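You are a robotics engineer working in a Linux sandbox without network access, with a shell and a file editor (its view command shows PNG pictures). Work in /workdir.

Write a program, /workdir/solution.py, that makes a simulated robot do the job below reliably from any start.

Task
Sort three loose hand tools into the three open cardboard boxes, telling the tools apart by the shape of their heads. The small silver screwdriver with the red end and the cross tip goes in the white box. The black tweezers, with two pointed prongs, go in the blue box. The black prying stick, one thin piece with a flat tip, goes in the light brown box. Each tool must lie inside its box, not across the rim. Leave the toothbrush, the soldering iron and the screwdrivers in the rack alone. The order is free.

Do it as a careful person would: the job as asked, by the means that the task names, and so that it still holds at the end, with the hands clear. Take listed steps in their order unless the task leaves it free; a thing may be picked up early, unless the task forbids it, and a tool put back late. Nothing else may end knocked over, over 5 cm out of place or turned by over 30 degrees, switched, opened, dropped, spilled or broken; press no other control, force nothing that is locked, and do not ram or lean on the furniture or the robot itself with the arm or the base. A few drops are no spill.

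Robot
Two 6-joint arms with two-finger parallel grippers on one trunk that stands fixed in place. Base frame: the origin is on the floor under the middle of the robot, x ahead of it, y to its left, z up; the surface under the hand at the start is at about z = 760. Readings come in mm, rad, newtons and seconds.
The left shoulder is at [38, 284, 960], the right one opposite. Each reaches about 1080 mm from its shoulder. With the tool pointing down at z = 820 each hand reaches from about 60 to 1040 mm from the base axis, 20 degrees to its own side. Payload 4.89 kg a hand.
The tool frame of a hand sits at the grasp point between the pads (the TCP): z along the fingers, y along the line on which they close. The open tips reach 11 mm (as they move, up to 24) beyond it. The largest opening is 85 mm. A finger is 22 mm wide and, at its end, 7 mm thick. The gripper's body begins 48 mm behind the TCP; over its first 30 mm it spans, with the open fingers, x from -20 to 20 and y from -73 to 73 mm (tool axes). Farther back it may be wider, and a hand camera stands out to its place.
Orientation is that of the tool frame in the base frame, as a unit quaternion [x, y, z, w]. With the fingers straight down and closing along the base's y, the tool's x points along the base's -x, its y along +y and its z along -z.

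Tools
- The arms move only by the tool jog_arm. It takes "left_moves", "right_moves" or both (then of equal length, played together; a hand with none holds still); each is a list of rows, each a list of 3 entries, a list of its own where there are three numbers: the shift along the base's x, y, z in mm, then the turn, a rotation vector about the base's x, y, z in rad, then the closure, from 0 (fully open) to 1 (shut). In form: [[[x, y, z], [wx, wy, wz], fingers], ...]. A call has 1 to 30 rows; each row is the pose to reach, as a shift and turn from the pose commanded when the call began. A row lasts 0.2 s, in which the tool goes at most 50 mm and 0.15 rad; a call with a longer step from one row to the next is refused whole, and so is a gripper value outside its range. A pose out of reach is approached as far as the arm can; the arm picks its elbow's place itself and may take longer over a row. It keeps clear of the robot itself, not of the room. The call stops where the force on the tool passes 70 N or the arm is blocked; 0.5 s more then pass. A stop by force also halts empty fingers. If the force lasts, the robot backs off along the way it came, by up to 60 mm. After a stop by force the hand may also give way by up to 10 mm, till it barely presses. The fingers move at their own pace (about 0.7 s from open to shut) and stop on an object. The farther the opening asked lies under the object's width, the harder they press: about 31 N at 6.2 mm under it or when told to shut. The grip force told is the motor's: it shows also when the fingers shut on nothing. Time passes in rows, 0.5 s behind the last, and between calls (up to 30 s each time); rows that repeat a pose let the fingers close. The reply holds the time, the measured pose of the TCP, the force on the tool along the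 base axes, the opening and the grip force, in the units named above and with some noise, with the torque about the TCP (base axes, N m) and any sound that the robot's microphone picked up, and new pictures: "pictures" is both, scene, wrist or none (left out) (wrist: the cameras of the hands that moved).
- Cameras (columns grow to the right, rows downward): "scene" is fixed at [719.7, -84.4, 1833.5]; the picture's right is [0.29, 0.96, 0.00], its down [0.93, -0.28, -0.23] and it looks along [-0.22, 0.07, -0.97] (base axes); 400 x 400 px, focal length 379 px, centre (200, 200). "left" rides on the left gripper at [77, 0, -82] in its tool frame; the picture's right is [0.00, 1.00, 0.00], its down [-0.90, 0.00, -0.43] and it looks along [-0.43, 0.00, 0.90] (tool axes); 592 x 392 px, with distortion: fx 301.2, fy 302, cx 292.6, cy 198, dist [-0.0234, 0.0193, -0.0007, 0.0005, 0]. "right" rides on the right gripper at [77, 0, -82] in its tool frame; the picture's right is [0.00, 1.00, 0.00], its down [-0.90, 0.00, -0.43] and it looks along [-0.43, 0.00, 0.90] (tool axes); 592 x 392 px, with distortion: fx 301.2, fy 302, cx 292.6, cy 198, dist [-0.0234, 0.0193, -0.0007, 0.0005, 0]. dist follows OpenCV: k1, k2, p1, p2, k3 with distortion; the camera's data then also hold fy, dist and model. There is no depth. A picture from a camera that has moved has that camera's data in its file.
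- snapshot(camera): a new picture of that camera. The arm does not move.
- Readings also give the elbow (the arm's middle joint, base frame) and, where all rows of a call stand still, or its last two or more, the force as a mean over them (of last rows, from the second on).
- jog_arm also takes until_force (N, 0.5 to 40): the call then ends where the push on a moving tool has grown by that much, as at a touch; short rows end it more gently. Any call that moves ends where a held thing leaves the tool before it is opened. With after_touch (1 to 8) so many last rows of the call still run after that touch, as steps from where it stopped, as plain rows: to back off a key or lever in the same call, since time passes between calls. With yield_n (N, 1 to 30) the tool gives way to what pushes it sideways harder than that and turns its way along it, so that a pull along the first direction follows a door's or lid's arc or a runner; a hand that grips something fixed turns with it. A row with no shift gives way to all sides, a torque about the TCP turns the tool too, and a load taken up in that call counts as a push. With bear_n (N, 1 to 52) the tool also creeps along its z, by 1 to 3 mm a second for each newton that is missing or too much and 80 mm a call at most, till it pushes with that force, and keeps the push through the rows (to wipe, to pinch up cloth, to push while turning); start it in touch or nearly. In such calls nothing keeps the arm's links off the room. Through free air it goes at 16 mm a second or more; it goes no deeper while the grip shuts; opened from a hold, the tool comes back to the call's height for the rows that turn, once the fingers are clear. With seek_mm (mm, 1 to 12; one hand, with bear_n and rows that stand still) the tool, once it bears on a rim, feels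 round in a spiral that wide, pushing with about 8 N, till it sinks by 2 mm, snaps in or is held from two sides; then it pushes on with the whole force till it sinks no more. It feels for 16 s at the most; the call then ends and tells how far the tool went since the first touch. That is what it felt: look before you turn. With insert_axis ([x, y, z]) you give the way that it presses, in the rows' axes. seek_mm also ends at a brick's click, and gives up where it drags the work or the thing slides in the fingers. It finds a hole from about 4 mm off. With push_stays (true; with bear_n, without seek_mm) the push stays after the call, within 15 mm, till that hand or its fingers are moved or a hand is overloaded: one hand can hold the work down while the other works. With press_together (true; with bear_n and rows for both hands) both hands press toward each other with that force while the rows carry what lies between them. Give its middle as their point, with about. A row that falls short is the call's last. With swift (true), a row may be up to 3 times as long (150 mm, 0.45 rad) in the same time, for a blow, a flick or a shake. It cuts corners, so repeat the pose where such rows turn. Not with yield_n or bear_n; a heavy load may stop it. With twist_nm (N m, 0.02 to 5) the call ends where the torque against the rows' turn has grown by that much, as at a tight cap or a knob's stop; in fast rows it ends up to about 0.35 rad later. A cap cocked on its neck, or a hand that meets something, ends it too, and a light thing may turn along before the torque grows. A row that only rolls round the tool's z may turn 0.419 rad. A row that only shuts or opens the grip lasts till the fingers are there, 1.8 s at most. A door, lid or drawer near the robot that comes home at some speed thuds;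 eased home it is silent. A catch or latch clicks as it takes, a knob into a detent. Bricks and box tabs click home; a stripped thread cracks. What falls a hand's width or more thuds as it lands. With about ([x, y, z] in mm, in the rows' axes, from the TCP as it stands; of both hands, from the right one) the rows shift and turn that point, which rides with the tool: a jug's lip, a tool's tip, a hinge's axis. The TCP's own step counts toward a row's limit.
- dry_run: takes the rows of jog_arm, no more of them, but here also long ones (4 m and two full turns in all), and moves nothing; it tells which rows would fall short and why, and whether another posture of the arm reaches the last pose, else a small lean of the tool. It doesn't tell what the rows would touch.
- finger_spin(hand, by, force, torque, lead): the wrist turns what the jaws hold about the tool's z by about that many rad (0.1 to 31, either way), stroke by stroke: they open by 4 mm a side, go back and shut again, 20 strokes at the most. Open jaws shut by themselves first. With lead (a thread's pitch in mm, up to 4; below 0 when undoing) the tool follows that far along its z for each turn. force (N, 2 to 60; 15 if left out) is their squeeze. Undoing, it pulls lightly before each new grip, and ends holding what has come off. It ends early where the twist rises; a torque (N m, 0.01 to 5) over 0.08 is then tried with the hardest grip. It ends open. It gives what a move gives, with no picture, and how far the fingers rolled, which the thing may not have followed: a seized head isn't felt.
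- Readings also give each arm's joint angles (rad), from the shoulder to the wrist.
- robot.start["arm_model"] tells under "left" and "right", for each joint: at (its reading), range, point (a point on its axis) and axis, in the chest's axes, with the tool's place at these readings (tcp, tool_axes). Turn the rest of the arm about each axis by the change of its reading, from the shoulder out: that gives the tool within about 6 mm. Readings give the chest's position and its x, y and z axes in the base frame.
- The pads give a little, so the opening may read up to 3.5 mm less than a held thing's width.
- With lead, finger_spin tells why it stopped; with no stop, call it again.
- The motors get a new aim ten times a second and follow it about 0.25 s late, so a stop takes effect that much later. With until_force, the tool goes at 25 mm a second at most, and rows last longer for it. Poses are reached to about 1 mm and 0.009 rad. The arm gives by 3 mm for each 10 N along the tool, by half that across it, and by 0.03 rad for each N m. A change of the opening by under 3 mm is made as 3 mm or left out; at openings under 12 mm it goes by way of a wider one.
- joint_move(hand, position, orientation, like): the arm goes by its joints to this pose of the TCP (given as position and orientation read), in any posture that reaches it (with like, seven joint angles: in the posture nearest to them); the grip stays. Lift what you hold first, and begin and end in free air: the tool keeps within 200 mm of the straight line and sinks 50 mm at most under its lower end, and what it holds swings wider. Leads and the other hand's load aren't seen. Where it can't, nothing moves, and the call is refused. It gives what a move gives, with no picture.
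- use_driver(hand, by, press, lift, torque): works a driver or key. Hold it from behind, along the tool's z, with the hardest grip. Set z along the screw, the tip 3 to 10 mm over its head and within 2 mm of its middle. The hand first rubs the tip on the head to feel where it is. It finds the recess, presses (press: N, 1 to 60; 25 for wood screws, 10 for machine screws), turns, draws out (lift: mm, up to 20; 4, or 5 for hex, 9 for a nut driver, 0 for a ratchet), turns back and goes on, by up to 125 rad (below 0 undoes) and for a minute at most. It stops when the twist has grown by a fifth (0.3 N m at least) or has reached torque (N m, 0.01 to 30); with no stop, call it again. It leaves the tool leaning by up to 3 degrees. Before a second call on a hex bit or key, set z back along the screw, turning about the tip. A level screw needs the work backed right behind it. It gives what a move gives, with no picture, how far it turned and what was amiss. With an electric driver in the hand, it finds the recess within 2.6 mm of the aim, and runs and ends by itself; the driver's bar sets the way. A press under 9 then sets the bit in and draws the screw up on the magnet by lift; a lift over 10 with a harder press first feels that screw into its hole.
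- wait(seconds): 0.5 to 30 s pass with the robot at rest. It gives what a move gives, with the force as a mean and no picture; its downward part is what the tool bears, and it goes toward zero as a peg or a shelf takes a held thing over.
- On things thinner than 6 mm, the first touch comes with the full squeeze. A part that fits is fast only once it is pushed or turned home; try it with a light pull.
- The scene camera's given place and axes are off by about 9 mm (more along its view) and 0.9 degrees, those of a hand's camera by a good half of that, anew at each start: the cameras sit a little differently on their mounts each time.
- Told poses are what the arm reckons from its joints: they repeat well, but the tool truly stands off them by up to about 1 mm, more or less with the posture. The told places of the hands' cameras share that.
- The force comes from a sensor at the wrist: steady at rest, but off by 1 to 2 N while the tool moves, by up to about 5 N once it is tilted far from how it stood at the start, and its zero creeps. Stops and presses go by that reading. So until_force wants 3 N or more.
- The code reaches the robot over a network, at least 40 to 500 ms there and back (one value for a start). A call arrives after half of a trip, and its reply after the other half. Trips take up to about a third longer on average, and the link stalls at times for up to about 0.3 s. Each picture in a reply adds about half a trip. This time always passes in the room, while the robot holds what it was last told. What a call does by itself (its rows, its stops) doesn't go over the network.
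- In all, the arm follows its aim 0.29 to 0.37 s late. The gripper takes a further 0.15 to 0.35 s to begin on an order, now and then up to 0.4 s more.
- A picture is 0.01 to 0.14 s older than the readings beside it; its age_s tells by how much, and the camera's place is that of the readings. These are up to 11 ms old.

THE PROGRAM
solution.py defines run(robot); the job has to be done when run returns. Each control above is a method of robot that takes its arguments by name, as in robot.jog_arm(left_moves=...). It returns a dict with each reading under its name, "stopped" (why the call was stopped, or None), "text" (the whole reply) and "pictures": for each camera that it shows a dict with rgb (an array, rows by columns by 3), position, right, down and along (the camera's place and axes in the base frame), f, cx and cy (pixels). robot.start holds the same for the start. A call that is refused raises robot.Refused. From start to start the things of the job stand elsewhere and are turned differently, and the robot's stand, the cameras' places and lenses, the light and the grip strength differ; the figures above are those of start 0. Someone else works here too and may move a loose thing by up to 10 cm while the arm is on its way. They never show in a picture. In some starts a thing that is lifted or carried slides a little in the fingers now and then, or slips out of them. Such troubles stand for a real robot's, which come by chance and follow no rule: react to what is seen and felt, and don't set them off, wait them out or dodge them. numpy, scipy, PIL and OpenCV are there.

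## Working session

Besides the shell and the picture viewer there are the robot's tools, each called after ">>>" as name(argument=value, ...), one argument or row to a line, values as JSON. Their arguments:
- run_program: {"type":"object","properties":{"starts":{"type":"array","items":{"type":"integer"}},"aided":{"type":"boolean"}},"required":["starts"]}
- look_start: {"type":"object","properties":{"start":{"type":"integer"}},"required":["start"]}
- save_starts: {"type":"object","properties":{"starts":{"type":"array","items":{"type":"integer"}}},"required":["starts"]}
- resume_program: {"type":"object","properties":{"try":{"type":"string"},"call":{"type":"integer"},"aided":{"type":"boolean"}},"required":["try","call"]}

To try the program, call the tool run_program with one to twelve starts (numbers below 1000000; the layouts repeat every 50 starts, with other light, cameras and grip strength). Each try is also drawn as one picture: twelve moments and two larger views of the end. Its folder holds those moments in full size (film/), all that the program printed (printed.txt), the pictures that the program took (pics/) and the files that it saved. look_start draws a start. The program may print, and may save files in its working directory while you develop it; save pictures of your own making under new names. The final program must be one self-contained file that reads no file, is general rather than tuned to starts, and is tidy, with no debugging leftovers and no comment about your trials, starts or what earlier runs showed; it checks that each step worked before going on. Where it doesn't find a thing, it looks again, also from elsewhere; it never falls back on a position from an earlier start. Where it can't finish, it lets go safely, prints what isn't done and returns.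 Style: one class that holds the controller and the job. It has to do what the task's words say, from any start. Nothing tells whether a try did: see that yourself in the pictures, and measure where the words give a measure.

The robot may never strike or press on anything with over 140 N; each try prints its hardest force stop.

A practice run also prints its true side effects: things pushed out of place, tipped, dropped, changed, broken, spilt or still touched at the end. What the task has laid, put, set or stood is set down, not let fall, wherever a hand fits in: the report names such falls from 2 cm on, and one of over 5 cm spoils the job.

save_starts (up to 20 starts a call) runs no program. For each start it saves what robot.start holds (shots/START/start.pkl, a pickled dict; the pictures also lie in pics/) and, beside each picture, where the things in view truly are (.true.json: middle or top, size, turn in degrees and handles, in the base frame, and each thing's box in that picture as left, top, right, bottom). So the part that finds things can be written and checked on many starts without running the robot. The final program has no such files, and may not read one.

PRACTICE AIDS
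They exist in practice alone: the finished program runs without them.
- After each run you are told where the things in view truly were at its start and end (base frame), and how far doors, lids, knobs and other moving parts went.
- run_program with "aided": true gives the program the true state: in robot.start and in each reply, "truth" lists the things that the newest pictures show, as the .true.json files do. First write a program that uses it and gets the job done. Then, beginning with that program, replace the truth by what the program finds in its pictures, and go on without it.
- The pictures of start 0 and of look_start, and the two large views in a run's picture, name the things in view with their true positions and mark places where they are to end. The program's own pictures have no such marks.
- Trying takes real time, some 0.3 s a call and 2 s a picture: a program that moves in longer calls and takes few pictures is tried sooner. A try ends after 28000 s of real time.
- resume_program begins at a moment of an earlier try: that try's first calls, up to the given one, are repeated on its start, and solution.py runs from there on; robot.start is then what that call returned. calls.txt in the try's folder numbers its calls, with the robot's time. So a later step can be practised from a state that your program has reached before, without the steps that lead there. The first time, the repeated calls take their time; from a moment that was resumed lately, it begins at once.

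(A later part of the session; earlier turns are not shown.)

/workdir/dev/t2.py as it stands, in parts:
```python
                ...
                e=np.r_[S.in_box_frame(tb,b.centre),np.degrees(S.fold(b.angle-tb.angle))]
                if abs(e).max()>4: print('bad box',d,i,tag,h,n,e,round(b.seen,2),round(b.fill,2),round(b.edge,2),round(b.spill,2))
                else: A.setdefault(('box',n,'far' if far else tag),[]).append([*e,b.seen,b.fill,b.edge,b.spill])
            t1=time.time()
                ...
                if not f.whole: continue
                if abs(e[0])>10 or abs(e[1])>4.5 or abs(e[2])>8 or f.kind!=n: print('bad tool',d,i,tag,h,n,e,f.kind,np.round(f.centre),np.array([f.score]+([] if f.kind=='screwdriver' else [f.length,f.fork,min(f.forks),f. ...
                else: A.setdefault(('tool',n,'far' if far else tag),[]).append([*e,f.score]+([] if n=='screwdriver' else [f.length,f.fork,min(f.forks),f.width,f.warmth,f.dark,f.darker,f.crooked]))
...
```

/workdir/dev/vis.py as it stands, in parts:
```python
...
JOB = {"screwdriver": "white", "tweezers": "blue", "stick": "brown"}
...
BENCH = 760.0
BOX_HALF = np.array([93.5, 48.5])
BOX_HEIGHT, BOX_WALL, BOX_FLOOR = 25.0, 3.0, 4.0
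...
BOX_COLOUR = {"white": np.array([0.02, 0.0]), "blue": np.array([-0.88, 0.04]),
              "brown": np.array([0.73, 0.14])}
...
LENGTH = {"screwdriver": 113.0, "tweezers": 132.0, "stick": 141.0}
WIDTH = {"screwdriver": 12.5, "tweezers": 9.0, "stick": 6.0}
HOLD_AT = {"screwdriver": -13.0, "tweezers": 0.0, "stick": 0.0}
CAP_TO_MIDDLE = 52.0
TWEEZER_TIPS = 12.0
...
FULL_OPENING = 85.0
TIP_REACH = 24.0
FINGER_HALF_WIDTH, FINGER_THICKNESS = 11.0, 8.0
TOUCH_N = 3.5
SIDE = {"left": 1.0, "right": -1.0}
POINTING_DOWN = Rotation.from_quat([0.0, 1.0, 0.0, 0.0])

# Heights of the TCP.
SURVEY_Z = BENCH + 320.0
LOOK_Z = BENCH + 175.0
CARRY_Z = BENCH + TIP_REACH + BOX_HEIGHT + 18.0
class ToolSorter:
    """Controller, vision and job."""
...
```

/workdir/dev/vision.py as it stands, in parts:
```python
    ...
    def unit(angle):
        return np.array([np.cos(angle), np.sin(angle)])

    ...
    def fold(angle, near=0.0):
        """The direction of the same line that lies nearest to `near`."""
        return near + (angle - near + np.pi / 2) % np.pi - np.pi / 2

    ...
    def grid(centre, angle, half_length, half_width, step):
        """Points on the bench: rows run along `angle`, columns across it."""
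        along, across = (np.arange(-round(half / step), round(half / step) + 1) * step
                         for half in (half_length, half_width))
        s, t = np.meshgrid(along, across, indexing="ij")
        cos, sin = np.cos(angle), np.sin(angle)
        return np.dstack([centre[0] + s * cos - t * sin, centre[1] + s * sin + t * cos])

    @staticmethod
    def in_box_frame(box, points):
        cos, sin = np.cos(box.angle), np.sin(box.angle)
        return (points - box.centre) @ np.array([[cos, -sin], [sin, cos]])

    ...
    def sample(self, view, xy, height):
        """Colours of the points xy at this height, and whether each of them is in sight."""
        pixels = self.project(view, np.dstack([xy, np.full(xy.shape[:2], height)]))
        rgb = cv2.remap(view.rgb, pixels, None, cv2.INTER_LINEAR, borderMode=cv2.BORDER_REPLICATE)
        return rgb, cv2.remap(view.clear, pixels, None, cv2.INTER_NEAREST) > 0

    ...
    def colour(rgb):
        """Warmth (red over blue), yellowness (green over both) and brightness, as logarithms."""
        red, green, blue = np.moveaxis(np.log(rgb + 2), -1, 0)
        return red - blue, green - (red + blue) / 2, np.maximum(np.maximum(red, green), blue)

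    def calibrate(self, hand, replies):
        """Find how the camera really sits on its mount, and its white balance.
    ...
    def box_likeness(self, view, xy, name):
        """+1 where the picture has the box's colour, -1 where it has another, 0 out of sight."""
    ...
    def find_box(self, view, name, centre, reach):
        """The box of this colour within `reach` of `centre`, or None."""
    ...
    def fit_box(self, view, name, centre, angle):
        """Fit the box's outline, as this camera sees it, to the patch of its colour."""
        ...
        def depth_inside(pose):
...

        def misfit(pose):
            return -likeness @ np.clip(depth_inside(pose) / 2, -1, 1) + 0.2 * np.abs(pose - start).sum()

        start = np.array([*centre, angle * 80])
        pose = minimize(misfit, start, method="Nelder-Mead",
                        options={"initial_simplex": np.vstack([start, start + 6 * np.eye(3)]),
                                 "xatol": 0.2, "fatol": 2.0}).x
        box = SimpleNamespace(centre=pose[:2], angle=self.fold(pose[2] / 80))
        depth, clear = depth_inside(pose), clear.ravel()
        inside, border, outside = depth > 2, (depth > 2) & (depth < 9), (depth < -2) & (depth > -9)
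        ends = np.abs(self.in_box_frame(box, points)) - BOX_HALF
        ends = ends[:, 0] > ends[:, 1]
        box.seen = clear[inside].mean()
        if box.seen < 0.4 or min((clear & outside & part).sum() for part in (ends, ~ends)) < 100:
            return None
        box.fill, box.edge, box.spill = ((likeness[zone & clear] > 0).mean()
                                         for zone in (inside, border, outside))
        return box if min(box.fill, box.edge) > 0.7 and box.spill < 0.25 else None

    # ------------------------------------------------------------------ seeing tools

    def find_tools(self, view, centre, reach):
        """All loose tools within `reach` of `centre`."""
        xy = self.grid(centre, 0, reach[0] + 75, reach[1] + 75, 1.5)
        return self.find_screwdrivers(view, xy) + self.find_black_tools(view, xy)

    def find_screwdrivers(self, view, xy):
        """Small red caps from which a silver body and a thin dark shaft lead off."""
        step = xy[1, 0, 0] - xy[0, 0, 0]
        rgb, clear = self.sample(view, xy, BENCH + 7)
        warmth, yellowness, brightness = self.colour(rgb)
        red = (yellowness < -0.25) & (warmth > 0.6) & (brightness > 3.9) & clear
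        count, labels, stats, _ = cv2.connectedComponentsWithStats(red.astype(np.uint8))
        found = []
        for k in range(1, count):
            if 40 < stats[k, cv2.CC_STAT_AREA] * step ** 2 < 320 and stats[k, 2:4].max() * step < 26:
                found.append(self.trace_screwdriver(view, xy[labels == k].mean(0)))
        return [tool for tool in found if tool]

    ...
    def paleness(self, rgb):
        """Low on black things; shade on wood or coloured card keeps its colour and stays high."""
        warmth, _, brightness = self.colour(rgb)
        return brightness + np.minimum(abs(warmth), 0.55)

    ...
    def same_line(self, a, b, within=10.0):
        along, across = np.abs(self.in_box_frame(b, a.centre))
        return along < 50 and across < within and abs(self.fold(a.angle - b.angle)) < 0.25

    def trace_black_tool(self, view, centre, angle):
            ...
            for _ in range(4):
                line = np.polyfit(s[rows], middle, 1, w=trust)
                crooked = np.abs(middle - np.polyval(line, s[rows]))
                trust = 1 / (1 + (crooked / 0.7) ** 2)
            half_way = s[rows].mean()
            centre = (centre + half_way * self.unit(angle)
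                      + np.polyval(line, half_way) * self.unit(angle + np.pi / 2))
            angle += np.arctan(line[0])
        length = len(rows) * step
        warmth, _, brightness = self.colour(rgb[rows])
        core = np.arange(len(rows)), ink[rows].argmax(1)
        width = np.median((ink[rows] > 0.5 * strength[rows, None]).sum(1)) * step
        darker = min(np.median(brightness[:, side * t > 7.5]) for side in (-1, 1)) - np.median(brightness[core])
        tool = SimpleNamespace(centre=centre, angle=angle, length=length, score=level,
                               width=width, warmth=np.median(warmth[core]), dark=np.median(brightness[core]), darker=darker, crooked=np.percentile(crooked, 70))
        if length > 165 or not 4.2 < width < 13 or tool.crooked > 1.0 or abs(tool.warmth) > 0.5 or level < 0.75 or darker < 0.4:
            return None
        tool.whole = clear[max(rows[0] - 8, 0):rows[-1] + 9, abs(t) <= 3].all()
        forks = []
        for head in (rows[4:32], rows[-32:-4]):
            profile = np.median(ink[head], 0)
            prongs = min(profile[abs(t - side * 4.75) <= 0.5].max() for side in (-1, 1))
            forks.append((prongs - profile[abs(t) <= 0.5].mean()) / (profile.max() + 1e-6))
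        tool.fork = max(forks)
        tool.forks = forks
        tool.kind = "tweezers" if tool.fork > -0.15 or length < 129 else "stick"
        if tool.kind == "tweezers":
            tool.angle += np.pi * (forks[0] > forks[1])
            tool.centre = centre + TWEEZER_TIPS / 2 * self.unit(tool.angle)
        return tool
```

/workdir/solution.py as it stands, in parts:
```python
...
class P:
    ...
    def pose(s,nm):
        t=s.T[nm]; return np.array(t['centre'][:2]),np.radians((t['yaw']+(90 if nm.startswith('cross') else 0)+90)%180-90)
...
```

View /workdir/view/a.png

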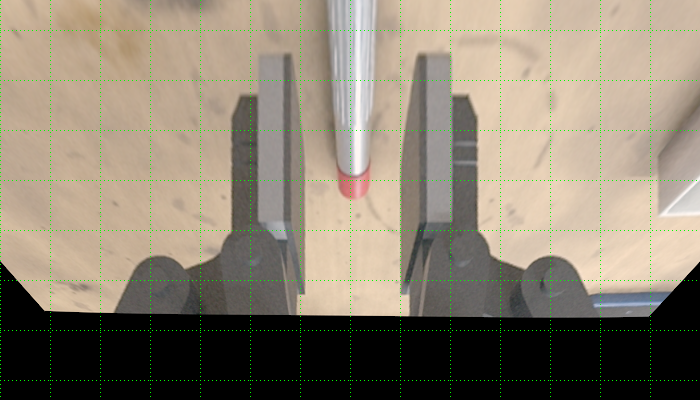

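```bash
cd /workdir; python3 - <<'E'
s=open('dev/vision.py').read()
i=s.index("        length = len(rows) * step\n")
s=s[:i]+'''        length = len(rows) * step
        width = np.median((ink[rows] > 0.5 * strength[rows, None]).sum(1)) * step
        warmth, _, brightness = self.colour(rgb[rows])
        core = np.arange(len(rows)), ink[rows].argmax(1)
        beside = min(np.median(brightness[:, side * t > 7.5]) for side in (-1, 1))
        black = (level > 0.75 and beside - np.median(brightness[core]) > 0.38
                 and abs(np.median(warmth[core])) < 0.5)
        if not (black and length < 165 and 4.2 < width < 13 and np.percentile(crooked, 70) < 1.0):
            return None

        forks = []
        for end in (rows[4:32], rows[-32:-4]):
            profile = np.median(ink[end], 0)
            prongs = min(profile[abs(t - side * 4.75) <= 0.5].max() for side in (-1, 1))
            forks.append((prongs - profile[abs(t) <= 0.5].mean()) / (profile.max() + 1e-6))
        tool = SimpleNamespace(kind="stick", centre=centre, angle=angle, score=level,
                               whole=clear[max(rows[0] - 8, 0):rows[-1] + 9, abs(t) <= 3].all())
        tool.debug = (length, max(forks), min(forks), width, np.median(warmth[core]), np.median(brightness[core]), beside - np.median(brightness[core]), np.percentile(crooked, 70))
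        if max(forks) > -0.35 and abs(forks[0] - forks[1]) > 0.35:
            tool.kind = "tweezers"
            tool.angle += np.pi * (forks[0] > forks[1])
            tool.centre = centre + TWEEZER_TIPS / 2 * self.unit(tool.angle)
        elif length < 128:
            # Tweezers that lie on a flat side hide one prong under the other.
            tool.kind = "tweezers"
            tool.score /= 2
            if level < 1.0 or length < 103:
                return None
        return tool

    def held_offset(self, view, heading, kind):
        """How far the held tool's middle lies ahead of the fingers, or None if not seen."""
        xy = self.grid(view.tcp, heading, 110, 12, 0.5)
        s, t = np.arange(-220, 221) * 0.5, np.arange(-24, 25) * 0.5
        rgb, clear = self.sample(view, xy, view.tcp[2] - TIP_REACH + 6)
        if kind == "screwdriver":
            red = self.is_red(rgb)[:, abs(t) <= 4].mean(1) > 0.5
            if not 8 < red.sum() < 40:
                return None
            cap = np.median(s[red])
            return cap - np.sign(cap) * CAP_TO_MIDDLE
        pale = self.paleness(cv2.blur(rgb, (1, 5)))
        ground = np.minimum(*(np.median(pale[:, side * t > 7.5], 1) for side in (-1, 1)))
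        inked = (ground - pale[:, abs(t) <= 4].min(1) > 0.6) & clear[:, abs(t) <= 4].all(1)
        inked = cv2.morphologyEx(inked.astype(np.uint8)[:, None], cv2.MORPH_CLOSE, np.ones((13, 1)))
        runs = cv2.connectedComponents(inked)[1][:, 0]
        label = runs[s == -26][0]
        return s[runs == label].min() + LENGTH[kind] / 2 - 3 if label else None

'''
s=s.replace('''        warmth, yellowness, brightness = self.colour(rgb)
        red = (yellowness < -0.25) & (warmth > 0.6) & (brightness > 3.9) & clear
''','''        red = self.is_red(rgb) & clear
''').replace('''    def find_screwdrivers(self''','''    def is_red(self, rgb):
        warmth, yellowness, brightness = self.colour(rgb)
        return (yellowness < -0.25) & (warmth > 0.6) & (brightness > 3.9)

    def find_screwdrivers(self''')
i=s.index("        box = SimpleNamespace(centre=pose[:2]"); j=s.index("    # ------------------------------------------------------------------ seeing tools")
s=s[:i]+'''        box = SimpleNamespace(centre=pose[:2], angle=self.fold(pose[2] / 80))
        depth, clear = depth_inside(pose), clear.ravel()
        inside, border = (depth > 2) & clear, (depth > 2) & (depth < 9) & clear
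        outside = (depth < -2) & (depth > -9) & clear
        along, across = self.in_box_frame(box, points[outside]).T
        beyond_end = abs(along) - BOX_HALF[0] > abs(across) - BOX_HALF[1]
        walls_seen = min(beyond_end.sum(), *((~beyond_end & (side * across > 0)).sum() for side in (-1, 1)))
        box.seen = inside.sum() / (depth > 2).sum()
        if box.seen < 0.35 or walls_seen < 60:
            return None
        fill, edge, spill = ((likeness[zone] > 0).mean() for zone in (inside, border, outside))
        box.score = box.seen * fill * edge * (1 - spill)
        box.debug = (fill, edge, spill)
        return box if fill > 0.78 and edge > 0.7 and spill < 0.25 else None

'''+s[j:]
s=s.replace("""    def in_box_frame(box, points):
        cos, sin = np.cos(box.angle), np.sin(box.angle)
        return (points - box.centre) @ np.array([[cos, -sin], [sin, cos]])""","""    def local(thing, points):
        \"\"\"Points as (along, across) from the middle of a box or tool.\"\"\"
        cos, sin = np.cos(thing.angle), np.sin(thing.angle)
        return (points - thing.centre) @ np.array([[cos, -sin], [sin, cos]])""").replace("in_box_frame","local")
open('dev/vision.py','w').write(s)
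s=open('dev/head.py').read()
s=s.replace("CAP_TO_MIDDLE = 52.0","CAP_TO_MIDDLE = 53.0").replace("FINGER_HALF_WIDTH, FINGER_THICKNESS = 11.0, 8.0","FINGER_HALF_WIDTH, FINGER_THICKNESS = 11.0, 12.0")
s=s.replace('''HOLD_AT = {''','''HOLD_RANGE = {"screwdriver": (-40, 10), "tweezers": (-44, 20), "stick": (-44, 44)}
HOLD_AT = {''')
s=s.replace("TOUCH_N = 3.5\n","TOUCH_N = 3.5\nMAX_ROWS = 30\nFAST, GENTLE, CREEP = 44.0, 25.0, 4.5  # mm per row\nTURN_STEP = 0.135\n")
open('dev/head.py','w').write(s)
s=open('dev/t2.py').read()
s=s.replace("in_box_frame","local").replace("f.length,f.fork,min(f.forks),f.width,f.warmth,f.dark,f.darker,f.crooked","*f.debug").replace("round(b.fill,2),round(b.edge,2),round(b.spill,2)","np.array(b.debug)").replace("b.fill,b.edge,b.spill","*b.debug")
open('dev/t2.py','w').write(s)
E
cat > dev/motion.py <<'E'
    # ------------------------------------------------------------------ moving

    def position(self, hand):
        return np.array(self.reply[hand + "_position"])

    def heading(self, hand):
        turn = Rotation.from_quat(self.reply[hand + "_orientation"]) * POINTING_DOWN.inv()
        return turn.as_euler("zyx")[0]

    def opening(self, hand):
        return self.reply[hand + "_gripper_width"]

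    def holding(self, hand):
        return self.closure[hand] == 1.0 and self.opening(hand) > 1.2

    def move(self, goals, pace=FAST, rest=0, picture=False, **options):
        """Move hands in straight lines to their (position, heading); False if stopped early."""
        starts = {hand: (self.position(hand), self.heading(hand)) for hand in goals}
        steps = max(max(np.linalg.norm(goal - starts[hand][0]) / pace,
                        abs(heading - starts[hand][1]) / TURN_STEP)
                    for hand, (goal, heading) in goals.items())
        steps = max(int(np.ceil(steps)), 1)
        shares = [(k + 0.5) / steps for k in range(steps)] + [1.0] * (1 + rest)
        while shares:
            now, shares = shares[:MAX_ROWS], shares[MAX_ROWS:]
            rows = {hand + "_moves": [self.row(hand, starts[hand], goals[hand], share) for share in now]
                    for hand in goals}
            if picture and not shares:
                rows["pictures"] = "wrist"
            self.reply = self.robot.jog_arm(**rows, **options)
            if self.reply["stopped"]:
                return False
        return True

    def row(self, hand, start, goal, share):
        position, heading = (a + share * (np.asarray(b) - a) for a, b in zip(start, goal))
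        turn = (Rotation.from_rotvec([0, 0, heading]) * POINTING_DOWN
                * Rotation.from_quat(self.reply[hand + "_orientation"]).inv())
        return [(position - self.position(hand)).tolist(), turn.as_rotvec().tolist(), self.closure[hand]]

    def move_hand(self, hand, place, height, heading, **options):
        return self.move({hand: (np.array([*place, height]), heading)}, **options)

    def move_to_height(self, hand, height, **options):
        return self.move_hand(hand, self.position(hand)[:2], height, self.heading(hand), **options)

    def feel_down(self, hand, place, height, heading, force=TOUCH_N, **options):
        """Creep toward a pose; True if something was touched on the way."""
        return not self.move_hand(hand, place, height, heading, pace=CREEP, until_force=force, **options)

    def set_fingers(self, hand, opening, rise=0.0):
        self.closure[hand] = float(1 - opening / FULL_OPENING)
        self.move_to_height(hand, self.position(hand)[2] + rise, rest=4)

    def rise(self, hand):
        """Bring an empty hand straight up, clear of everything on the bench."""
        if self.position(hand)[2] < LOOK_Z - 10:
            self.move_to_height(hand, LOOK_Z, pace=GENTLE)

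    def park(self, hand):
        place = np.array([560.0, 400.0 * SIDE[hand], SURVEY_Z])
        if np.linalg.norm(self.position(hand) - place) > 10:
            self.rise(hand)
            self.closure[hand] = 0.0
            self.move({hand: (place, 0.0)})

    def camera_view(self, hand):
        """The view of the last reply; where that has no picture, of a new one."""
        if hand not in (self.reply.get("pictures") or {}):
            self.reply = {**self.reply, "pictures": self.robot.snapshot(camera=hand)["pictures"]}
        return self.view(hand, self.reply)

    def look(self, hand, place, height, heading):
        """Take a picture with an empty, open hand over a place, the other hand out of the way."""
        self.park("right" if hand == "left" else "left")
        self.rise(hand)
        rest = 2 if self.closure[hand] == 0.0 else 4
        self.closure[hand] = 0.0
        self.move_hand(hand, place, height, heading, rest=rest, picture=True)
        return self.camera_view(hand)

    @staticmethod
    def hand_for(*places):
        return "left" if np.mean([place[1] for place in places]) > -100 else "right"

E
cat > dev/job.py <<'E'
    # ------------------------------------------------------------------ finding things

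    def survey(self):
        """Look over the bench from three poses of each hand, and calibrate on these pictures."""
        poses = [(560, 0, SURVEY_Z, 0.0), (600, -50, SURVEY_Z - 80, 0.7), (600, 50, SURVEY_Z - 80, -0.7)]
        middle = {"left": 360.0, "right": -280.0}
        replies = {}
        for shift in (0, 60):
            hands = [hand for hand in SIDE if not self.mount[hand].any()]
            taken = []
            for x, y, z, heading in poses if hands else []:
                self.move({hand: (np.array([x + shift, middle[hand] + y, z]), heading) for hand in hands},
                          rest=2, picture=True)
                taken.append(self.reply)
            for hand in hands:
                replies[hand] = taken
                self.calibrate(hand, taken)
        boxes, tools = [], []
        for hand in SIDE:
            for reply in replies[hand]:
                view = self.view(hand, reply)
                boxes += [(name, self.find_box(view, name, *self.field(view))) for name in BOX_COLOUR]
                tools += self.find_tools(view, *self.field(view))
        boxes = [(name, box) for name, box in boxes if box and box.seen > 0.75]
        self.boxes = dict(sorted(boxes, key=lambda found: found[1].score))
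        self.tools = {tool.kind: tool for tool in sorted(tools, key=self.trust)}

    @staticmethod
    def trust(tool):
        return tool.whole, tool.score

    @staticmethod
    def field(view):
        """Middle and reach of the part of the bench that is searched in a view."""
        if view.tcp[2] > LOOK_Z + 30:
            return view.tcp[:2] + [60, 0], (170, 330)
        return view.tcp[:2], (110, 110)

    def search_views(self, last_place):
        """Views from high up: round the last known place first, then along the whole bench."""
        spots = [] if last_place is None else [(last_place - [25, 0], turn) for turn in (0.0, 0.8, -0.8)]
        spots += [(np.array([x, y * way]), turn)
                  for x, way, turn in ((540, 1, 0.0), (700, -1, 0.0)) for y in (560, 280, 0, -280, -480)]
        for place, heading in spots:
            yield self.look(self.hand_for(place), place, SURVEY_Z, heading)

    def see_box(self, view, name):
        """The box as this view shows it, at its known place or elsewhere; None if it does not."""
        known = self.boxes.get(name)
        box = known and self.fit_box(view, name, known.centre, known.angle)
        box = box or self.find_box(view, name, *self.field(view))
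        if not box:
            return None
        unmoved = known and np.linalg.norm(box.centre - known.centre) < 7 and abs(
            self.fold(box.angle - known.angle)) < 0.07
        if box.seen > 0.75 or (not unmoved and np.linalg.norm(box.centre - view.tcp[:2]) < 130):
            self.boxes[name] = box
        elif not unmoved:
            return None
        return self.boxes[name]

    def locate_box(self, name):
        known = self.boxes.get(name)
        for view in self.search_views(known and known.centre):
            box = self.find_box(view, name, *self.field(view))
            if box and box.seen > 0.75:
                self.boxes[name] = box
                return True
        self.boxes.pop(name, None)
        return False

    def locate_tool(self, kind):
        """Find a tool and stop over it, in line with it. Returns (hand, view) or None."""
        known = self.tools.get(kind)
        found = known and self.inspect(kind, known)
        if found:
            return found
        for view in self.search_views(known and known.centre):
            guesses = [tool for tool in self.find_tools(view, *self.field(view)) if tool.kind == kind]
            for guess in sorted(guesses, key=self.trust, reverse=True)[:2]:
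                found = self.inspect(kind, guess)
                if found:
                    return found
        self.tools.pop(kind, None)
        return None

    def inspect(self, kind, guess):
        """Look at a supposed tool from close by, until the camera stands in line with it."""
        hand = self.hand_for(guess.centre, self.boxes[JOB[kind]].centre)
        for _ in range(4):
            heading = self.heading_along(hand, guess.angle)
            view = self.look(hand, guess.centre, LOOK_Z, heading)
            tools = sorted(self.find_tools(view, *self.field(view)), key=self.trust)
            self.tools.update({tool.kind: tool for tool in tools if tool.whole and tool.score > 0.95})
            tool = next((tool for tool in tools[::-1] if tool.kind == kind), None)
            if not tool:
                return None
            self.tools[kind] = tool
            along, across = np.abs(self.local(tool, view.tcp[:2]))
            if tool.whole and along < 20 and across < 8 and abs(self.fold(tool.angle - heading)) < 0.1:
                return hand, view
            guess = tool
        return None

    def heading_along(self, hand, angle):
        """A heading along this line that keeps the camera on the robot's side of the hand."""
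        heading = self.fold(angle, self.heading(hand))
        return heading if abs(heading) < 1.68 else self.fold(angle)

    def lies_inside(self, tool, box):
        ends = tool.centre + np.outer([-1, 1], self.unit(tool.angle)) * LENGTH[tool.kind] / 2
        return (np.abs(self.local(box, ends)) < BOX_HALF - BOX_WALL - 2).all()

    # ------------------------------------------------------------------ picking

    def obstacles(self, tool):
        """Points on the box walls and on the other tools, in the tool's frame, and their radii."""
        points, radii = [np.empty((0, 2))], [[]]
        for box in self.boxes.values():
            area = self.grid(box.centre, box.angle, *(BOX_HALF - BOX_WALL / 2), 1.0)
            points.append(np.vstack([area[0], area[-1], area[:, 0], area[:, -1]]))
            radii.append([BOX_WALL / 2] * len(points[-1]))
        for other in self.tools.values():
            if other.kind != tool.kind and not self.same_line(other, tool, 4.0):
                points.append(self.grid(other.centre, other.angle, LENGTH[other.kind] / 2, 0, 1.0)[:, 0])
                radii.append([0.0] * len(points[-1]))
        return self.local(tool, np.vstack(points)), np.concatenate(radii)

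    def plan_grasp(self, tool):
        """Where along the tool the fingers have most room, and how wide they may open there."""
        points, radii = self.obstacles(tool)
        plans = []
        for along in np.arange(*HOLD_RANGE[tool.kind], 2.0):
            near = abs(points[:, 0] - along) < FINGER_HALF_WIDTH + 4
            room = np.array([np.min(abs(points[:, 1]) - radii, initial=60.0,
                                    where=near & (side * points[:, 1] >= 0)) for side in (-1, 1)])
            spare = room - WIDTH[tool.kind] / 2 - FINGER_THICKNESS
            gaps = np.clip(spare * 0.6, 1.5, 8.0)
            place = (tool.centre + along * self.unit(tool.angle)
                     + (gaps[1] - gaps[0]) / 2 * self.unit(tool.angle + np.pi / 2))
            plans.append(SimpleNamespace(
                place=place, along=along, spare=spare.min(), free_side=np.sign(room[1] - room[0]),
                opening=max(WIDTH[tool.kind] + gaps.sum(), 13.0),
                merit=min(spare.min(), 11) - 0.1 * abs(along - HOLD_AT[tool.kind])))
        return max(plans, key=lambda plan: plan.merit)

    def floor_under(self, place):
        in_box = any((abs(self.local(box, place)) < BOX_HALF).all() for box in self.boxes.values())
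        return BENCH + BOX_FLOOR * in_box

    def pick(self, hand, kind):
        """Take the tool that the hand stands over. Returns the grasp, or None if it failed."""
        tool = self.tools[kind]
        grasp = self.plan_grasp(tool)
        if grasp.spare < 2:
            self.draw_clear(hand, tool, grasp)
            return None
        heading = self.fold(tool.angle, self.heading(hand))
        self.closure[hand] = float(1 - max(grasp.opening, 30) / FULL_OPENING)
        if self.feel_down(hand, tool.centre, CARRY_Z + 5, heading, rest=1, picture=True):
            return None
        view = self.camera_view(hand)
        again = [seen for seen in self.find_tools(view, view.tcp[:2], (15, 15))
                 if self.same_line(seen, tool, 7.0) and abs(self.local(tool, seen.centre)[0]) < 16
                 and (seen.kind == "screwdriver") == (kind == "screwdriver")]
        if not again:
            return None
        tool.centre = tool.centre + self.local(tool, again[0].centre)[1] * self.unit(tool.angle + np.pi / 2)
        tool.angle = self.fold(again[0].angle, tool.angle)
        grasp = self.plan_grasp(tool)
        grasp.heading = self.fold(tool.angle, heading)
        self.closure[hand] = float(1 - grasp.opening / FULL_OPENING)
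        self.move_hand(hand, grasp.place, CARRY_Z, grasp.heading, pace=CREEP, rest=1)

        bottom = self.floor_under(grasp.place) + TIP_REACH
        self.feel_down(hand, grasp.place, bottom - 5, grasp.heading)
        if self.position(hand)[2] > bottom + 3.5:
            return None
        self.move_to_height(hand, self.position(hand)[2] + 0.8)
        self.set_fingers(hand, 0.0)
        if not self.holding(hand) or self.opening(hand) > WIDTH[kind] + 4:
            self.set_fingers(hand, grasp.opening)
            return None
        self.move_to_height(hand, CARRY_Z, pace=12.0)
        grasp.offset = -grasp.along * np.cos(tool.angle - grasp.heading)
        return grasp if self.holding(hand) else None

    def draw_clear(self, hand, tool, grasp):
        """Draw a tool away from a wall with the shut finger tips, so that a finger fits between."""
        away = grasp.free_side * self.unit(tool.angle + np.pi / 2)
        heading = self.fold(tool.angle + np.pi / 2)
        place = (tool.centre + HOLD_AT[tool.kind] * self.unit(tool.angle)
                 + (FINGER_HALF_WIDTH - WIDTH[tool.kind] / 2 + 2) * away)
        self.closure[hand] = 1.0
        self.move_hand(hand, place, LOOK_Z, heading)
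        self.feel_down(hand, place, BENCH + TIP_REACH, heading)
        height = self.position(hand)[2]
        if height < self.floor_under(place) + TIP_REACH + 16:
            self.move_hand(hand, place + 24 * away, height, heading, pace=3.0, bear_n=2.5)

    # ------------------------------------------------------------------ placing

    def carry(self, hand, kind, goal, heading):
        """Carry the tool low, along the row of boxes, where nothing tall stands. False if lost."""
        here = self.position(hand)[:2]
        legs = [(goal, heading)]
        if np.linalg.norm(goal - here) > 40 or abs(heading - self.heading(hand)) > 0.2:
            lane = np.median([box.centre[0] for box in self.boxes.values()])
            legs = ([([lane, here[1]], self.heading(hand))] * int(here[0] > lane + 8)
                    + [([lane, goal[1]], heading)] * int(goal[0] > lane + 8) + legs)
        for k, (place, turn) in enumerate(legs, 1):
            last = k == len(legs)
            before = self.position(hand)[:2]
            arrived = self.move_hand(hand, place, CARRY_Z, turn, pace=GENTLE, rest=int(last), picture=last)
            way = self.position(hand)[:2] - before
            behind = way * min(0.5, 40 / (np.linalg.norm(way) + 1e-6)) * (not self.holding(hand))
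            self.tools[kind] = SimpleNamespace(kind=kind, centre=before + way - behind,
                                               angle=self.heading(hand))
            if not (arrived and self.holding(hand)):
                return False
        return True

    def deliver(self, hand, kind, grasp):
        """Lay the held tool in the middle of its box, wherever that stands by now."""
        name = JOB[kind]
        for _ in range(5):
            aim = self.boxes[name]
            heading = self.heading_along(hand, aim.angle)
            if not self.carry(hand, kind, aim.centre - 25 * self.unit(heading), heading):
                return
            view = self.camera_view(hand)
            box = self.see_box(view, name)
            if not box:
                break
            if np.linalg.norm(box.centre - aim.centre) > 15 or abs(self.fold(box.angle - heading)) > 0.15:
                continue
            offset = self.held_offset(view, heading, kind)
            heading = self.fold(box.angle, heading)
            place = box.centre - (grasp.offset if offset is None else offset) * self.unit(heading)
            if not self.carry(hand, kind, place, heading):
                return
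            self.feel_down(hand, place, BENCH + TIP_REACH - 2, heading, picture=True)
            if not self.holding(hand) or self.over_box(self.camera_view(hand), name):
                self.let_go(hand)
                self.tools[kind].centre = box.centre
                return
            self.move_to_height(hand, CARRY_Z, pace=12.0)
        if self.carry(hand, kind, grasp.place, grasp.heading):
            self.let_go(hand)
            self.locate_box(name)

    def over_box(self, view, name):
        """Whether the box still lies round the lowered tool."""
        box = self.boxes[name]
        likeness, clear = self.box_likeness(view, self.grid(box.centre, box.angle, 85, 42, 2.0), name)
        return (likeness[clear] > 0).mean() > 0.7

    def let_go(self, hand):
        """Lower what the hand holds until it rests, and open the fingers a little."""
        if self.holding(hand):
            place = self.position(hand)[:2]
            bottom = self.floor_under(place) + TIP_REACH
            for force in (TOUCH_N, 2 * TOUCH_N):
                if self.position(hand)[2] > bottom + 4:
                    self.feel_down(hand, place, bottom - 4, self.heading(hand), force)
            self.set_fingers(hand, max(self.opening(hand) + 10, 20), rise=0.8)

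    # ------------------------------------------------------------------ the job

    def sort(self, kind, attempts=10):
        """Get one tool into its box. Returns how often it was handled, or None if it is not in."""
        name = JOB[kind]
        for handled in range(attempts + 1):
            found = (name in self.boxes or self.locate_box(name)) and self.locate_tool(kind)
            if not found:
                return None
            hand, view = found
            tool = self.tools[kind]
            seen = {colour: self.see_box(view, colour) for colour, box in list(self.boxes.items())
                    if np.linalg.norm(box.centre - tool.centre) < 190}
            if seen.get(name) and self.lies_inside(tool, seen[name]):
                return handled
            grasp = self.pick(hand, kind) if handled < attempts else None
            if grasp:
                self.deliver(hand, kind, grasp)
                self.let_go(hand)
        return None

    def run(self):
        """Sort all tools, and go round again until a round finds each one lying in its box."""
        results = dict.fromkeys(JOB)
        try:
            self.survey()
            for _ in range(3):
                for kind in JOB:
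                    results[kind] = None
                    results[kind] = self.sort(kind)
                if all(handled == 0 for handled in results.values()):
                    break
        except self.robot.Refused as refusal:
            print("The robot refused a move:", refusal)
        for hand in SIDE:
            self.let_go(hand)
            self.park(hand)
        for kind, name in JOB.items():
            done = results[kind] is not None
            print(f"{'Done' if done else 'NOT DONE'}: the {kind} in the {name} box")


def run(robot):
    ToolSorter(robot).run()
E
cat > dev/dbg.py <<'E'


# ---- practice-only logging wrapper
import pickle, functools, traceback
_F=None; _LOG=[]; _T={}
_NM={'screwdriver':'cross screwdriver','tweezers':'tweezers','stick':'nylon spudger','white':'display box','blue':'back glass box','brown':'glass guard box'}
def _fmt(x):
    if isinstance(x,SimpleNamespace):
        if hasattr(x,'rgb'): return 'view'
        return '<'+' '.join(f'{k}={_fmt(v)}' for k,v in vars(x).items())+'>'
    if isinstance(x,(np.ndarray,list,tuple)): return '['+','.join(_fmt(v) for v in x)+']'
    if isinstance(x,(float,np.floating)): return f'{x:.1f}' if abs(x)>9 else f'{x:.2f}'
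    return str(x)
def _p(*a): print(*a,file=_F,flush=True)
class _Rec:
    def __init__(s,r): s.r=r; s.start=r.start; s.Refused=r.Refused; s.note(r.start,'start')
    def note(s,L,tag):
        _LOG.append(dict(L,tag=tag))
        for t in L.get('truth',[]): _T[t['name']]=t
    def snapshot(s,**k): L=s.r.snapshot(**k); _p('   snapshot'); return L
    def jog_arm(s,**k):
        L=s.r.jog_arm(**k); import sys
        f=sys._getframe(1); names=[]
        while f: names.append(f.f_code.co_name); f=f.f_back
        tag=next((n for n in names[1:] if n not in('move','move_hand','move_to_height','feel_down','w','look')),'')
        s.note(L,tag); h='left' if 'left_moves' in k else 'right'
        _p(f'  #{len(_LOG)-1}',tag,h,L['t'],L[h+'_position'],'w',L[h+'_gripper_width'],'pic' if L.get('pictures') else '',(L['stopped'] or '')[18:70],*[x for x in L['text'].split('\n') if x.startswith('heard')])
        if L['stopped'] and 'left the tool' in L['stopped']: print('slip',tag,L['t'],L[h+'_position'])
        if L.get('truth') and L.get('pictures') and tag!='survey':
            for n in list(_NM.values())[:3]:
                t=_T.get(n)
                if t and np.linalg.norm(np.subtract(t['centre'],L[h+'_position'])[:2])<110: _p('       truth',n,t['centre'],t['yaw'],t['tilt'],t['foot_top_z'])
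        return L
def _wrap(n):
    f=getattr(ToolSorter,n)
    def w(self,*a,**k):
        r=f(self,*a,**k); _p(' ',n,_fmt([x for x in a if not isinstance(x,(list,SimpleNamespace))]),'->',_fmt(r))
        if n=='survey':
            for d in (self.boxes,self.tools,self.mount):
                for kk,v in d.items(): _p('    ',kk,_fmt(v))
        if n=='sort': print('sort',a[0],r,end='; ')
        if n in('draw_clear','locate_box'): print(n,end='; ')
        return r
    setattr(ToolSorter,n,w)
for _n in('survey','calibrate','sort','pick','plan_grasp','see_box','held_offset','over_box','find_tools','draw_clear','locate_box'): _wrap(_n)
def run(robot):
    global _F
    _F=open('trace.txt','w'); _LOG.clear(); _T.clear()
    try: _main(_Rec(robot))
    finally: pickle.dump(_LOG,open('log.pkl','wb'))
def _main(robot): ToolSorter(robot).run()
E
cat > dev/build.sh <<'E'
#!/bin/bash
# build.sh [dbg [extra.py]]
cd /workdir; cat dev/head.py dev/motion.py dev/vision.py dev/job.py > dev/vis.py
if [ -z "$1" ]; then grep -v '\.debug = ' dev/vis.py > solution.py; else cat dev/vis.py dev/dbg.py $2 > solution.py; fi
python3 -m py_compile solution.py && wc -l solution.py
E
chmod +x dev/build.sh; dev/build.sh dbg
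```

```text
915 solution.py
```

>>> run_program(
  starts=[0,6,11],
  aided=true,
)

```text
start 0: the program ran to its end; ended at 136 s after 50 calls; force stops 0; side effects: none; picture: runs/005_start0/film.png
truly, at the start (base frame, mm): cross screwdriver middle [624.0, -392.0, 766.0], turned 90.0 degrees; display box middle [633.0, -264.0, 772.0], turned 46.0 degrees; tweezers middle [625.0, 409.0, 763.0], turned 144.0 degrees; back glass box middle [640.0, -100.0, 772.0], turned -180.0 degrees; nylon spudger middle [538.0, 261.0, 762.0], turned 55.0 degrees; glass guard box middle [602.0, 28.0, 772.0], turned -176.0 degrees; three-wing screwdriver middle [797.0, 122.0, 822.0], turned 90.0 degrees; flat screwdriver middle [797.0, 98.0, 822.0], turned 90.0 degrees; star screwdriver middle [797.0, 74.0, 822.0], turned 90.0 degrees; bottle cap middle [860.0, 215.0, 872.0], turned 30.0 degrees; tweezers leg middle [629.0, 411.0, 763.0], turned to -0.0 degrees (shut 0.0, open 5.0); screwdriver rack middle [795.0, 85.0, 794.0], turned 90.0 degrees; bottle cap middle [890.0, 295.0, 892.0], turned 30.0 degrees; alcohol refill bottle middle [860.0, 215.0, 817.0], turned 30.0 degrees; soldering iron middle [805.0, 383.0, 798.0], turned 90.0 degrees; bit case lid middle [832.0, -315.0, 780.0], turned to -0.0 degrees (shut 0.0, open 110.0)
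truly, at the end (base frame, mm): cross screwdriver middle [632.0, -270.0, 770.0], turned 135.0 degrees; display box middle [633.0, -264.0, 772.0], turned 46.0 degrees; tweezers middle [642.0, -99.0, 767.0], turned 179.0 degrees; back glass box middle [640.0, -100.0, 772.0], turned -180.0 degrees; nylon spudger middle [601.0, 27.0, 766.0], turned 5.0 degrees; glass guard box middle [602.0, 28.0, 772.0], turned -176.0 degrees; soldering iron middle [805.0, 383.0, 798.0], turned 90.0 degrees; bottle cap middle [890.0, 295.0, 892.0], turned 30.0 degrees; solder reel middle [810.0, -420.0, 774.0], turned 110.0 degrees; iron rest middle [805.0, 410.0, 781.0], turned 90.0 degrees; bottle cap middle [860.0, 215.0, 872.0], turned 30.0 degrees; bit case lid middle [832.0, -315.0, 780.0], turned to -0.0 degrees (shut 0.0, open 110.0); bit case middle [830.0, -315.0, 769.0], turned 90.0 degrees; distilled water bottle middle [890.0, 295.0, 827.0], turned 30.0 degrees; three-wing screwdriver middle [797.0, 122.0, 822.0], turned 90.0 degrees; alcohol refill bottle middle [860.0, 215.0, 817.0], turned 30.0 degrees
truly, parts that move: tweezers leg turns from 0 (shut) to 5 (open) degrees: -0 at the start, -0 to 5.1 on the way, -0 at the end; bit case lid turns from 0 (shut) to 110 (open) degrees: -0 at the start, -0 to -0 on the way, -0 at the end; soldering dial turns from 0 (shut) to 180 (open) degrees: 0 at the start, 0 to 0 on the way, 0 at the end
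sort screwdriver 1; sort tweezers 1; sort stick 1; sort screwdriver 0; sort tweezers 0; sort stick 0; Done: the screwdriver in the white box
Done: the tweezers in the blue box
Done: the stick in the brown box

start 6: the program ran to its end; ended at 174 s after 62 calls; force stops 0; side effects: none; picture: runs/005_start6/film.png
truly, at the start (base frame, mm): cross screwdriver middle [624.0, -392.0, 766.0], turned 90.0 degrees; display box middle [611.0, -235.0, 772.0], turned 2.0 degrees; tweezers middle [580.0, 229.0, 763.0], turned -25.0 degrees; back glass box middle [640.0, -100.0, 772.0], turned -180.0 degrees; nylon spudger middle [716.0, 544.0, 762.0], turned 86.0 degrees; glass guard box middle [593.0, 73.0, 772.0], turned -150.0 degrees; tweezers leg middle [576.0, 226.0, 763.0], turned to -0.0 degrees (shut 0.0, open 5.0); bit case lid middle [831.0, -315.0, 780.0], turned to -0.0 degrees (shut 0.0, open 110.0); customer phone middle [835.0, -195.0, 764.0], turned 92.0 degrees; bit case middle [830.0, -315.0, 769.0], turned 90.0 degrees; bottle cap middle [860.0, 215.0, 872.0], turned 30.0 degrees; three-wing screwdriver middle [797.0, 122.0, 822.0], turned 90.0 degrees; customer phone middle [832.0, -108.0, 764.0], turned 88.0 degrees; jar lid middle [925.0, -290.0, 832.0], turned 100.0 degrees; solder reel middle [810.0, -420.0, 774.0], turned 110.0 degrees; soldering iron middle [805.0, 383.0, 798.0], turned 90.0 degrees
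truly, at the end (base frame, mm): cross screwdriver middle [608.0, -235.0, 770.0], turned 89.0 degrees; display box middle [611.0, -235.0, 772.0], turned 2.0 degrees; tweezers middle [644.0, -101.0, 767.0], turned 0.0 degrees; back glass box middle [640.0, -100.0, 772.0], turned -180.0 degrees; nylon spudger middle [593.0, 74.0, 766.0], turned 30.0 degrees; glass guard box middle [593.0, 73.0, 772.0], turned -150.0 degrees; soldering iron middle [805.0, 383.0, 798.0], turned 90.0 degrees; bottle cap middle [890.0, 295.0, 892.0], turned 30.0 degrees; solder reel middle [810.0, -420.0, 774.0], turned 110.0 degrees; iron rest middle [805.0, 410.0, 781.0], turned 90.0 degrees; bottle cap middle [860.0, 215.0, 872.0], turned 30.0 degrees; bit case lid middle [831.0, -315.0, 780.0], turned to -0.0 degrees (shut 0.0, open 110.0); soldering dial middle [897.0, 501.0, 844.0], turned to 0.0 degrees (shut 0.0, open 180.0); bit case middle [830.0, -315.0, 769.0], turned 90.0 degrees; distilled water bottle middle [890.0, 295.0, 827.0], turned 30.0 degrees; tweezers leg middle [641.0, -105.0, 767.0], turned to -0.0 degrees (shut 0.0, open 5.0)
truly, parts that move: tweezers leg turns from 0 (shut) to 5 (open) degrees: -0 at the start, -0 to 5.1 on the way, -0 at the end; bit case lid turns from 0 (shut) to 110 (open) degrees: -0 at the start, -0 to -0 on the way, -0 at the end; soldering dial turns from 0 (shut) to 180 (open) degrees: 0 at the start, 0 to 0 on the way, 0 at the end
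sort screwdriver 1; sort tweezers 1; slip pick 116.8 [714.2, 544.2, 826.9]
sort stick 2; sort screwdriver 0; sort tweezers 0; sort stick 0; Done: the screwdriver in the white box
Done: the tweezers in the blue box
Done: the stick in the brown box

start 11: the program ran to its end; ended at 144 s after 52 calls; force stops 0; side effects: none; picture: runs/005_start11/film.png
truly, at the start (base frame, mm): cross screwdriver middle [674.0, -342.0, 766.0], turned 90.0 degrees; display box middle [721.0, -219.0, 772.0], turned 94.0 degrees; tweezers middle [751.0, 275.0, 763.0], turned 132.0 degrees; back glass box middle [690.0, -50.0, 772.0], turned -180.0 degrees; nylon spudger middle [632.0, 550.0, 762.0], turned -117.0 degrees; glass guard box middle [690.0, 100.0, 772.0], turned -180.0 degrees; solder reel middle [860.0, -370.0, 774.0], turned 110.0 degrees; bit case lid middle [882.0, -265.0, 780.0], turned to -0.0 degrees (shut 0.0, open 110.0); bit case middle [880.0, -265.0, 769.0], turned 90.0 degrees; tweezers leg middle [756.0, 276.0, 763.0], turned to -0.0 degrees (shut 0.0, open 5.0); three-wing screwdriver middle [847.0, 172.0, 822.0], turned 90.0 degrees; flat screwdriver middle [847.0, 148.0, 822.0], turned 90.0 degrees; star screwdriver middle [847.0, 124.0, 822.0], turned 90.0 degrees; bottle cap middle [910.0, 265.0, 872.0], turned 30.0 degrees; jar lid middle [975.0, -240.0, 832.0], turned 100.0 degrees; customer phone middle [885.0, -145.0, 764.0], turned 92.0 degrees
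truly, at the end (base frame, mm): cross screwdriver middle [720.0, -212.0, 770.0], turned 2.0 degrees; display box middle [721.0, -219.0, 772.0], turned 94.0 degrees; tweezers middle [688.0, -48.0, 767.0], turned -179.0 degrees; back glass box middle [690.0, -50.0, 772.0], turned -180.0 degrees; nylon spudger middle [694.0, 100.0, 766.0], turned 179.0 degrees; glass guard box middle [690.0, 100.0, 772.0], turned -180.0 degrees; soldering iron middle [855.0, 433.0, 798.0], turned 90.0 degrees; bottle cap middle [940.0, 345.0, 892.0], turned 30.0 degrees; bottle cap middle [910.0, 265.0, 872.0], turned 30.0 degrees; solder reel middle [860.0, -370.0, 774.0], turned 110.0 degrees; iron rest middle [855.0, 460.0, 781.0], turned 90.0 degrees; three-wing screwdriver middle [847.0, 172.0, 822.0], turned 90.0 degrees
truly, parts that move: bit case lid turns from 0 (shut) to 110 (open) degrees: -0 at the start, -0 to -0 on the way, -0 at the end; tweezers leg turns from 0 (shut) to 5 (open) degrees: -0 at the start, -0 to 5.2 on the way, -0 at the end; bottle side slides from 0 (shut) to 5 (open) mm: -0 at the start, -0 to -0 on the way, -0 at the end
sort screwdriver 1; sort tweezers 1; sort stick 1; sort screwdriver 0; sort tweezers 0; sort stick 0; Done: the screwdriver in the white box
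Done: the tweezers in the blue box
Done: the stick in the brown box
```

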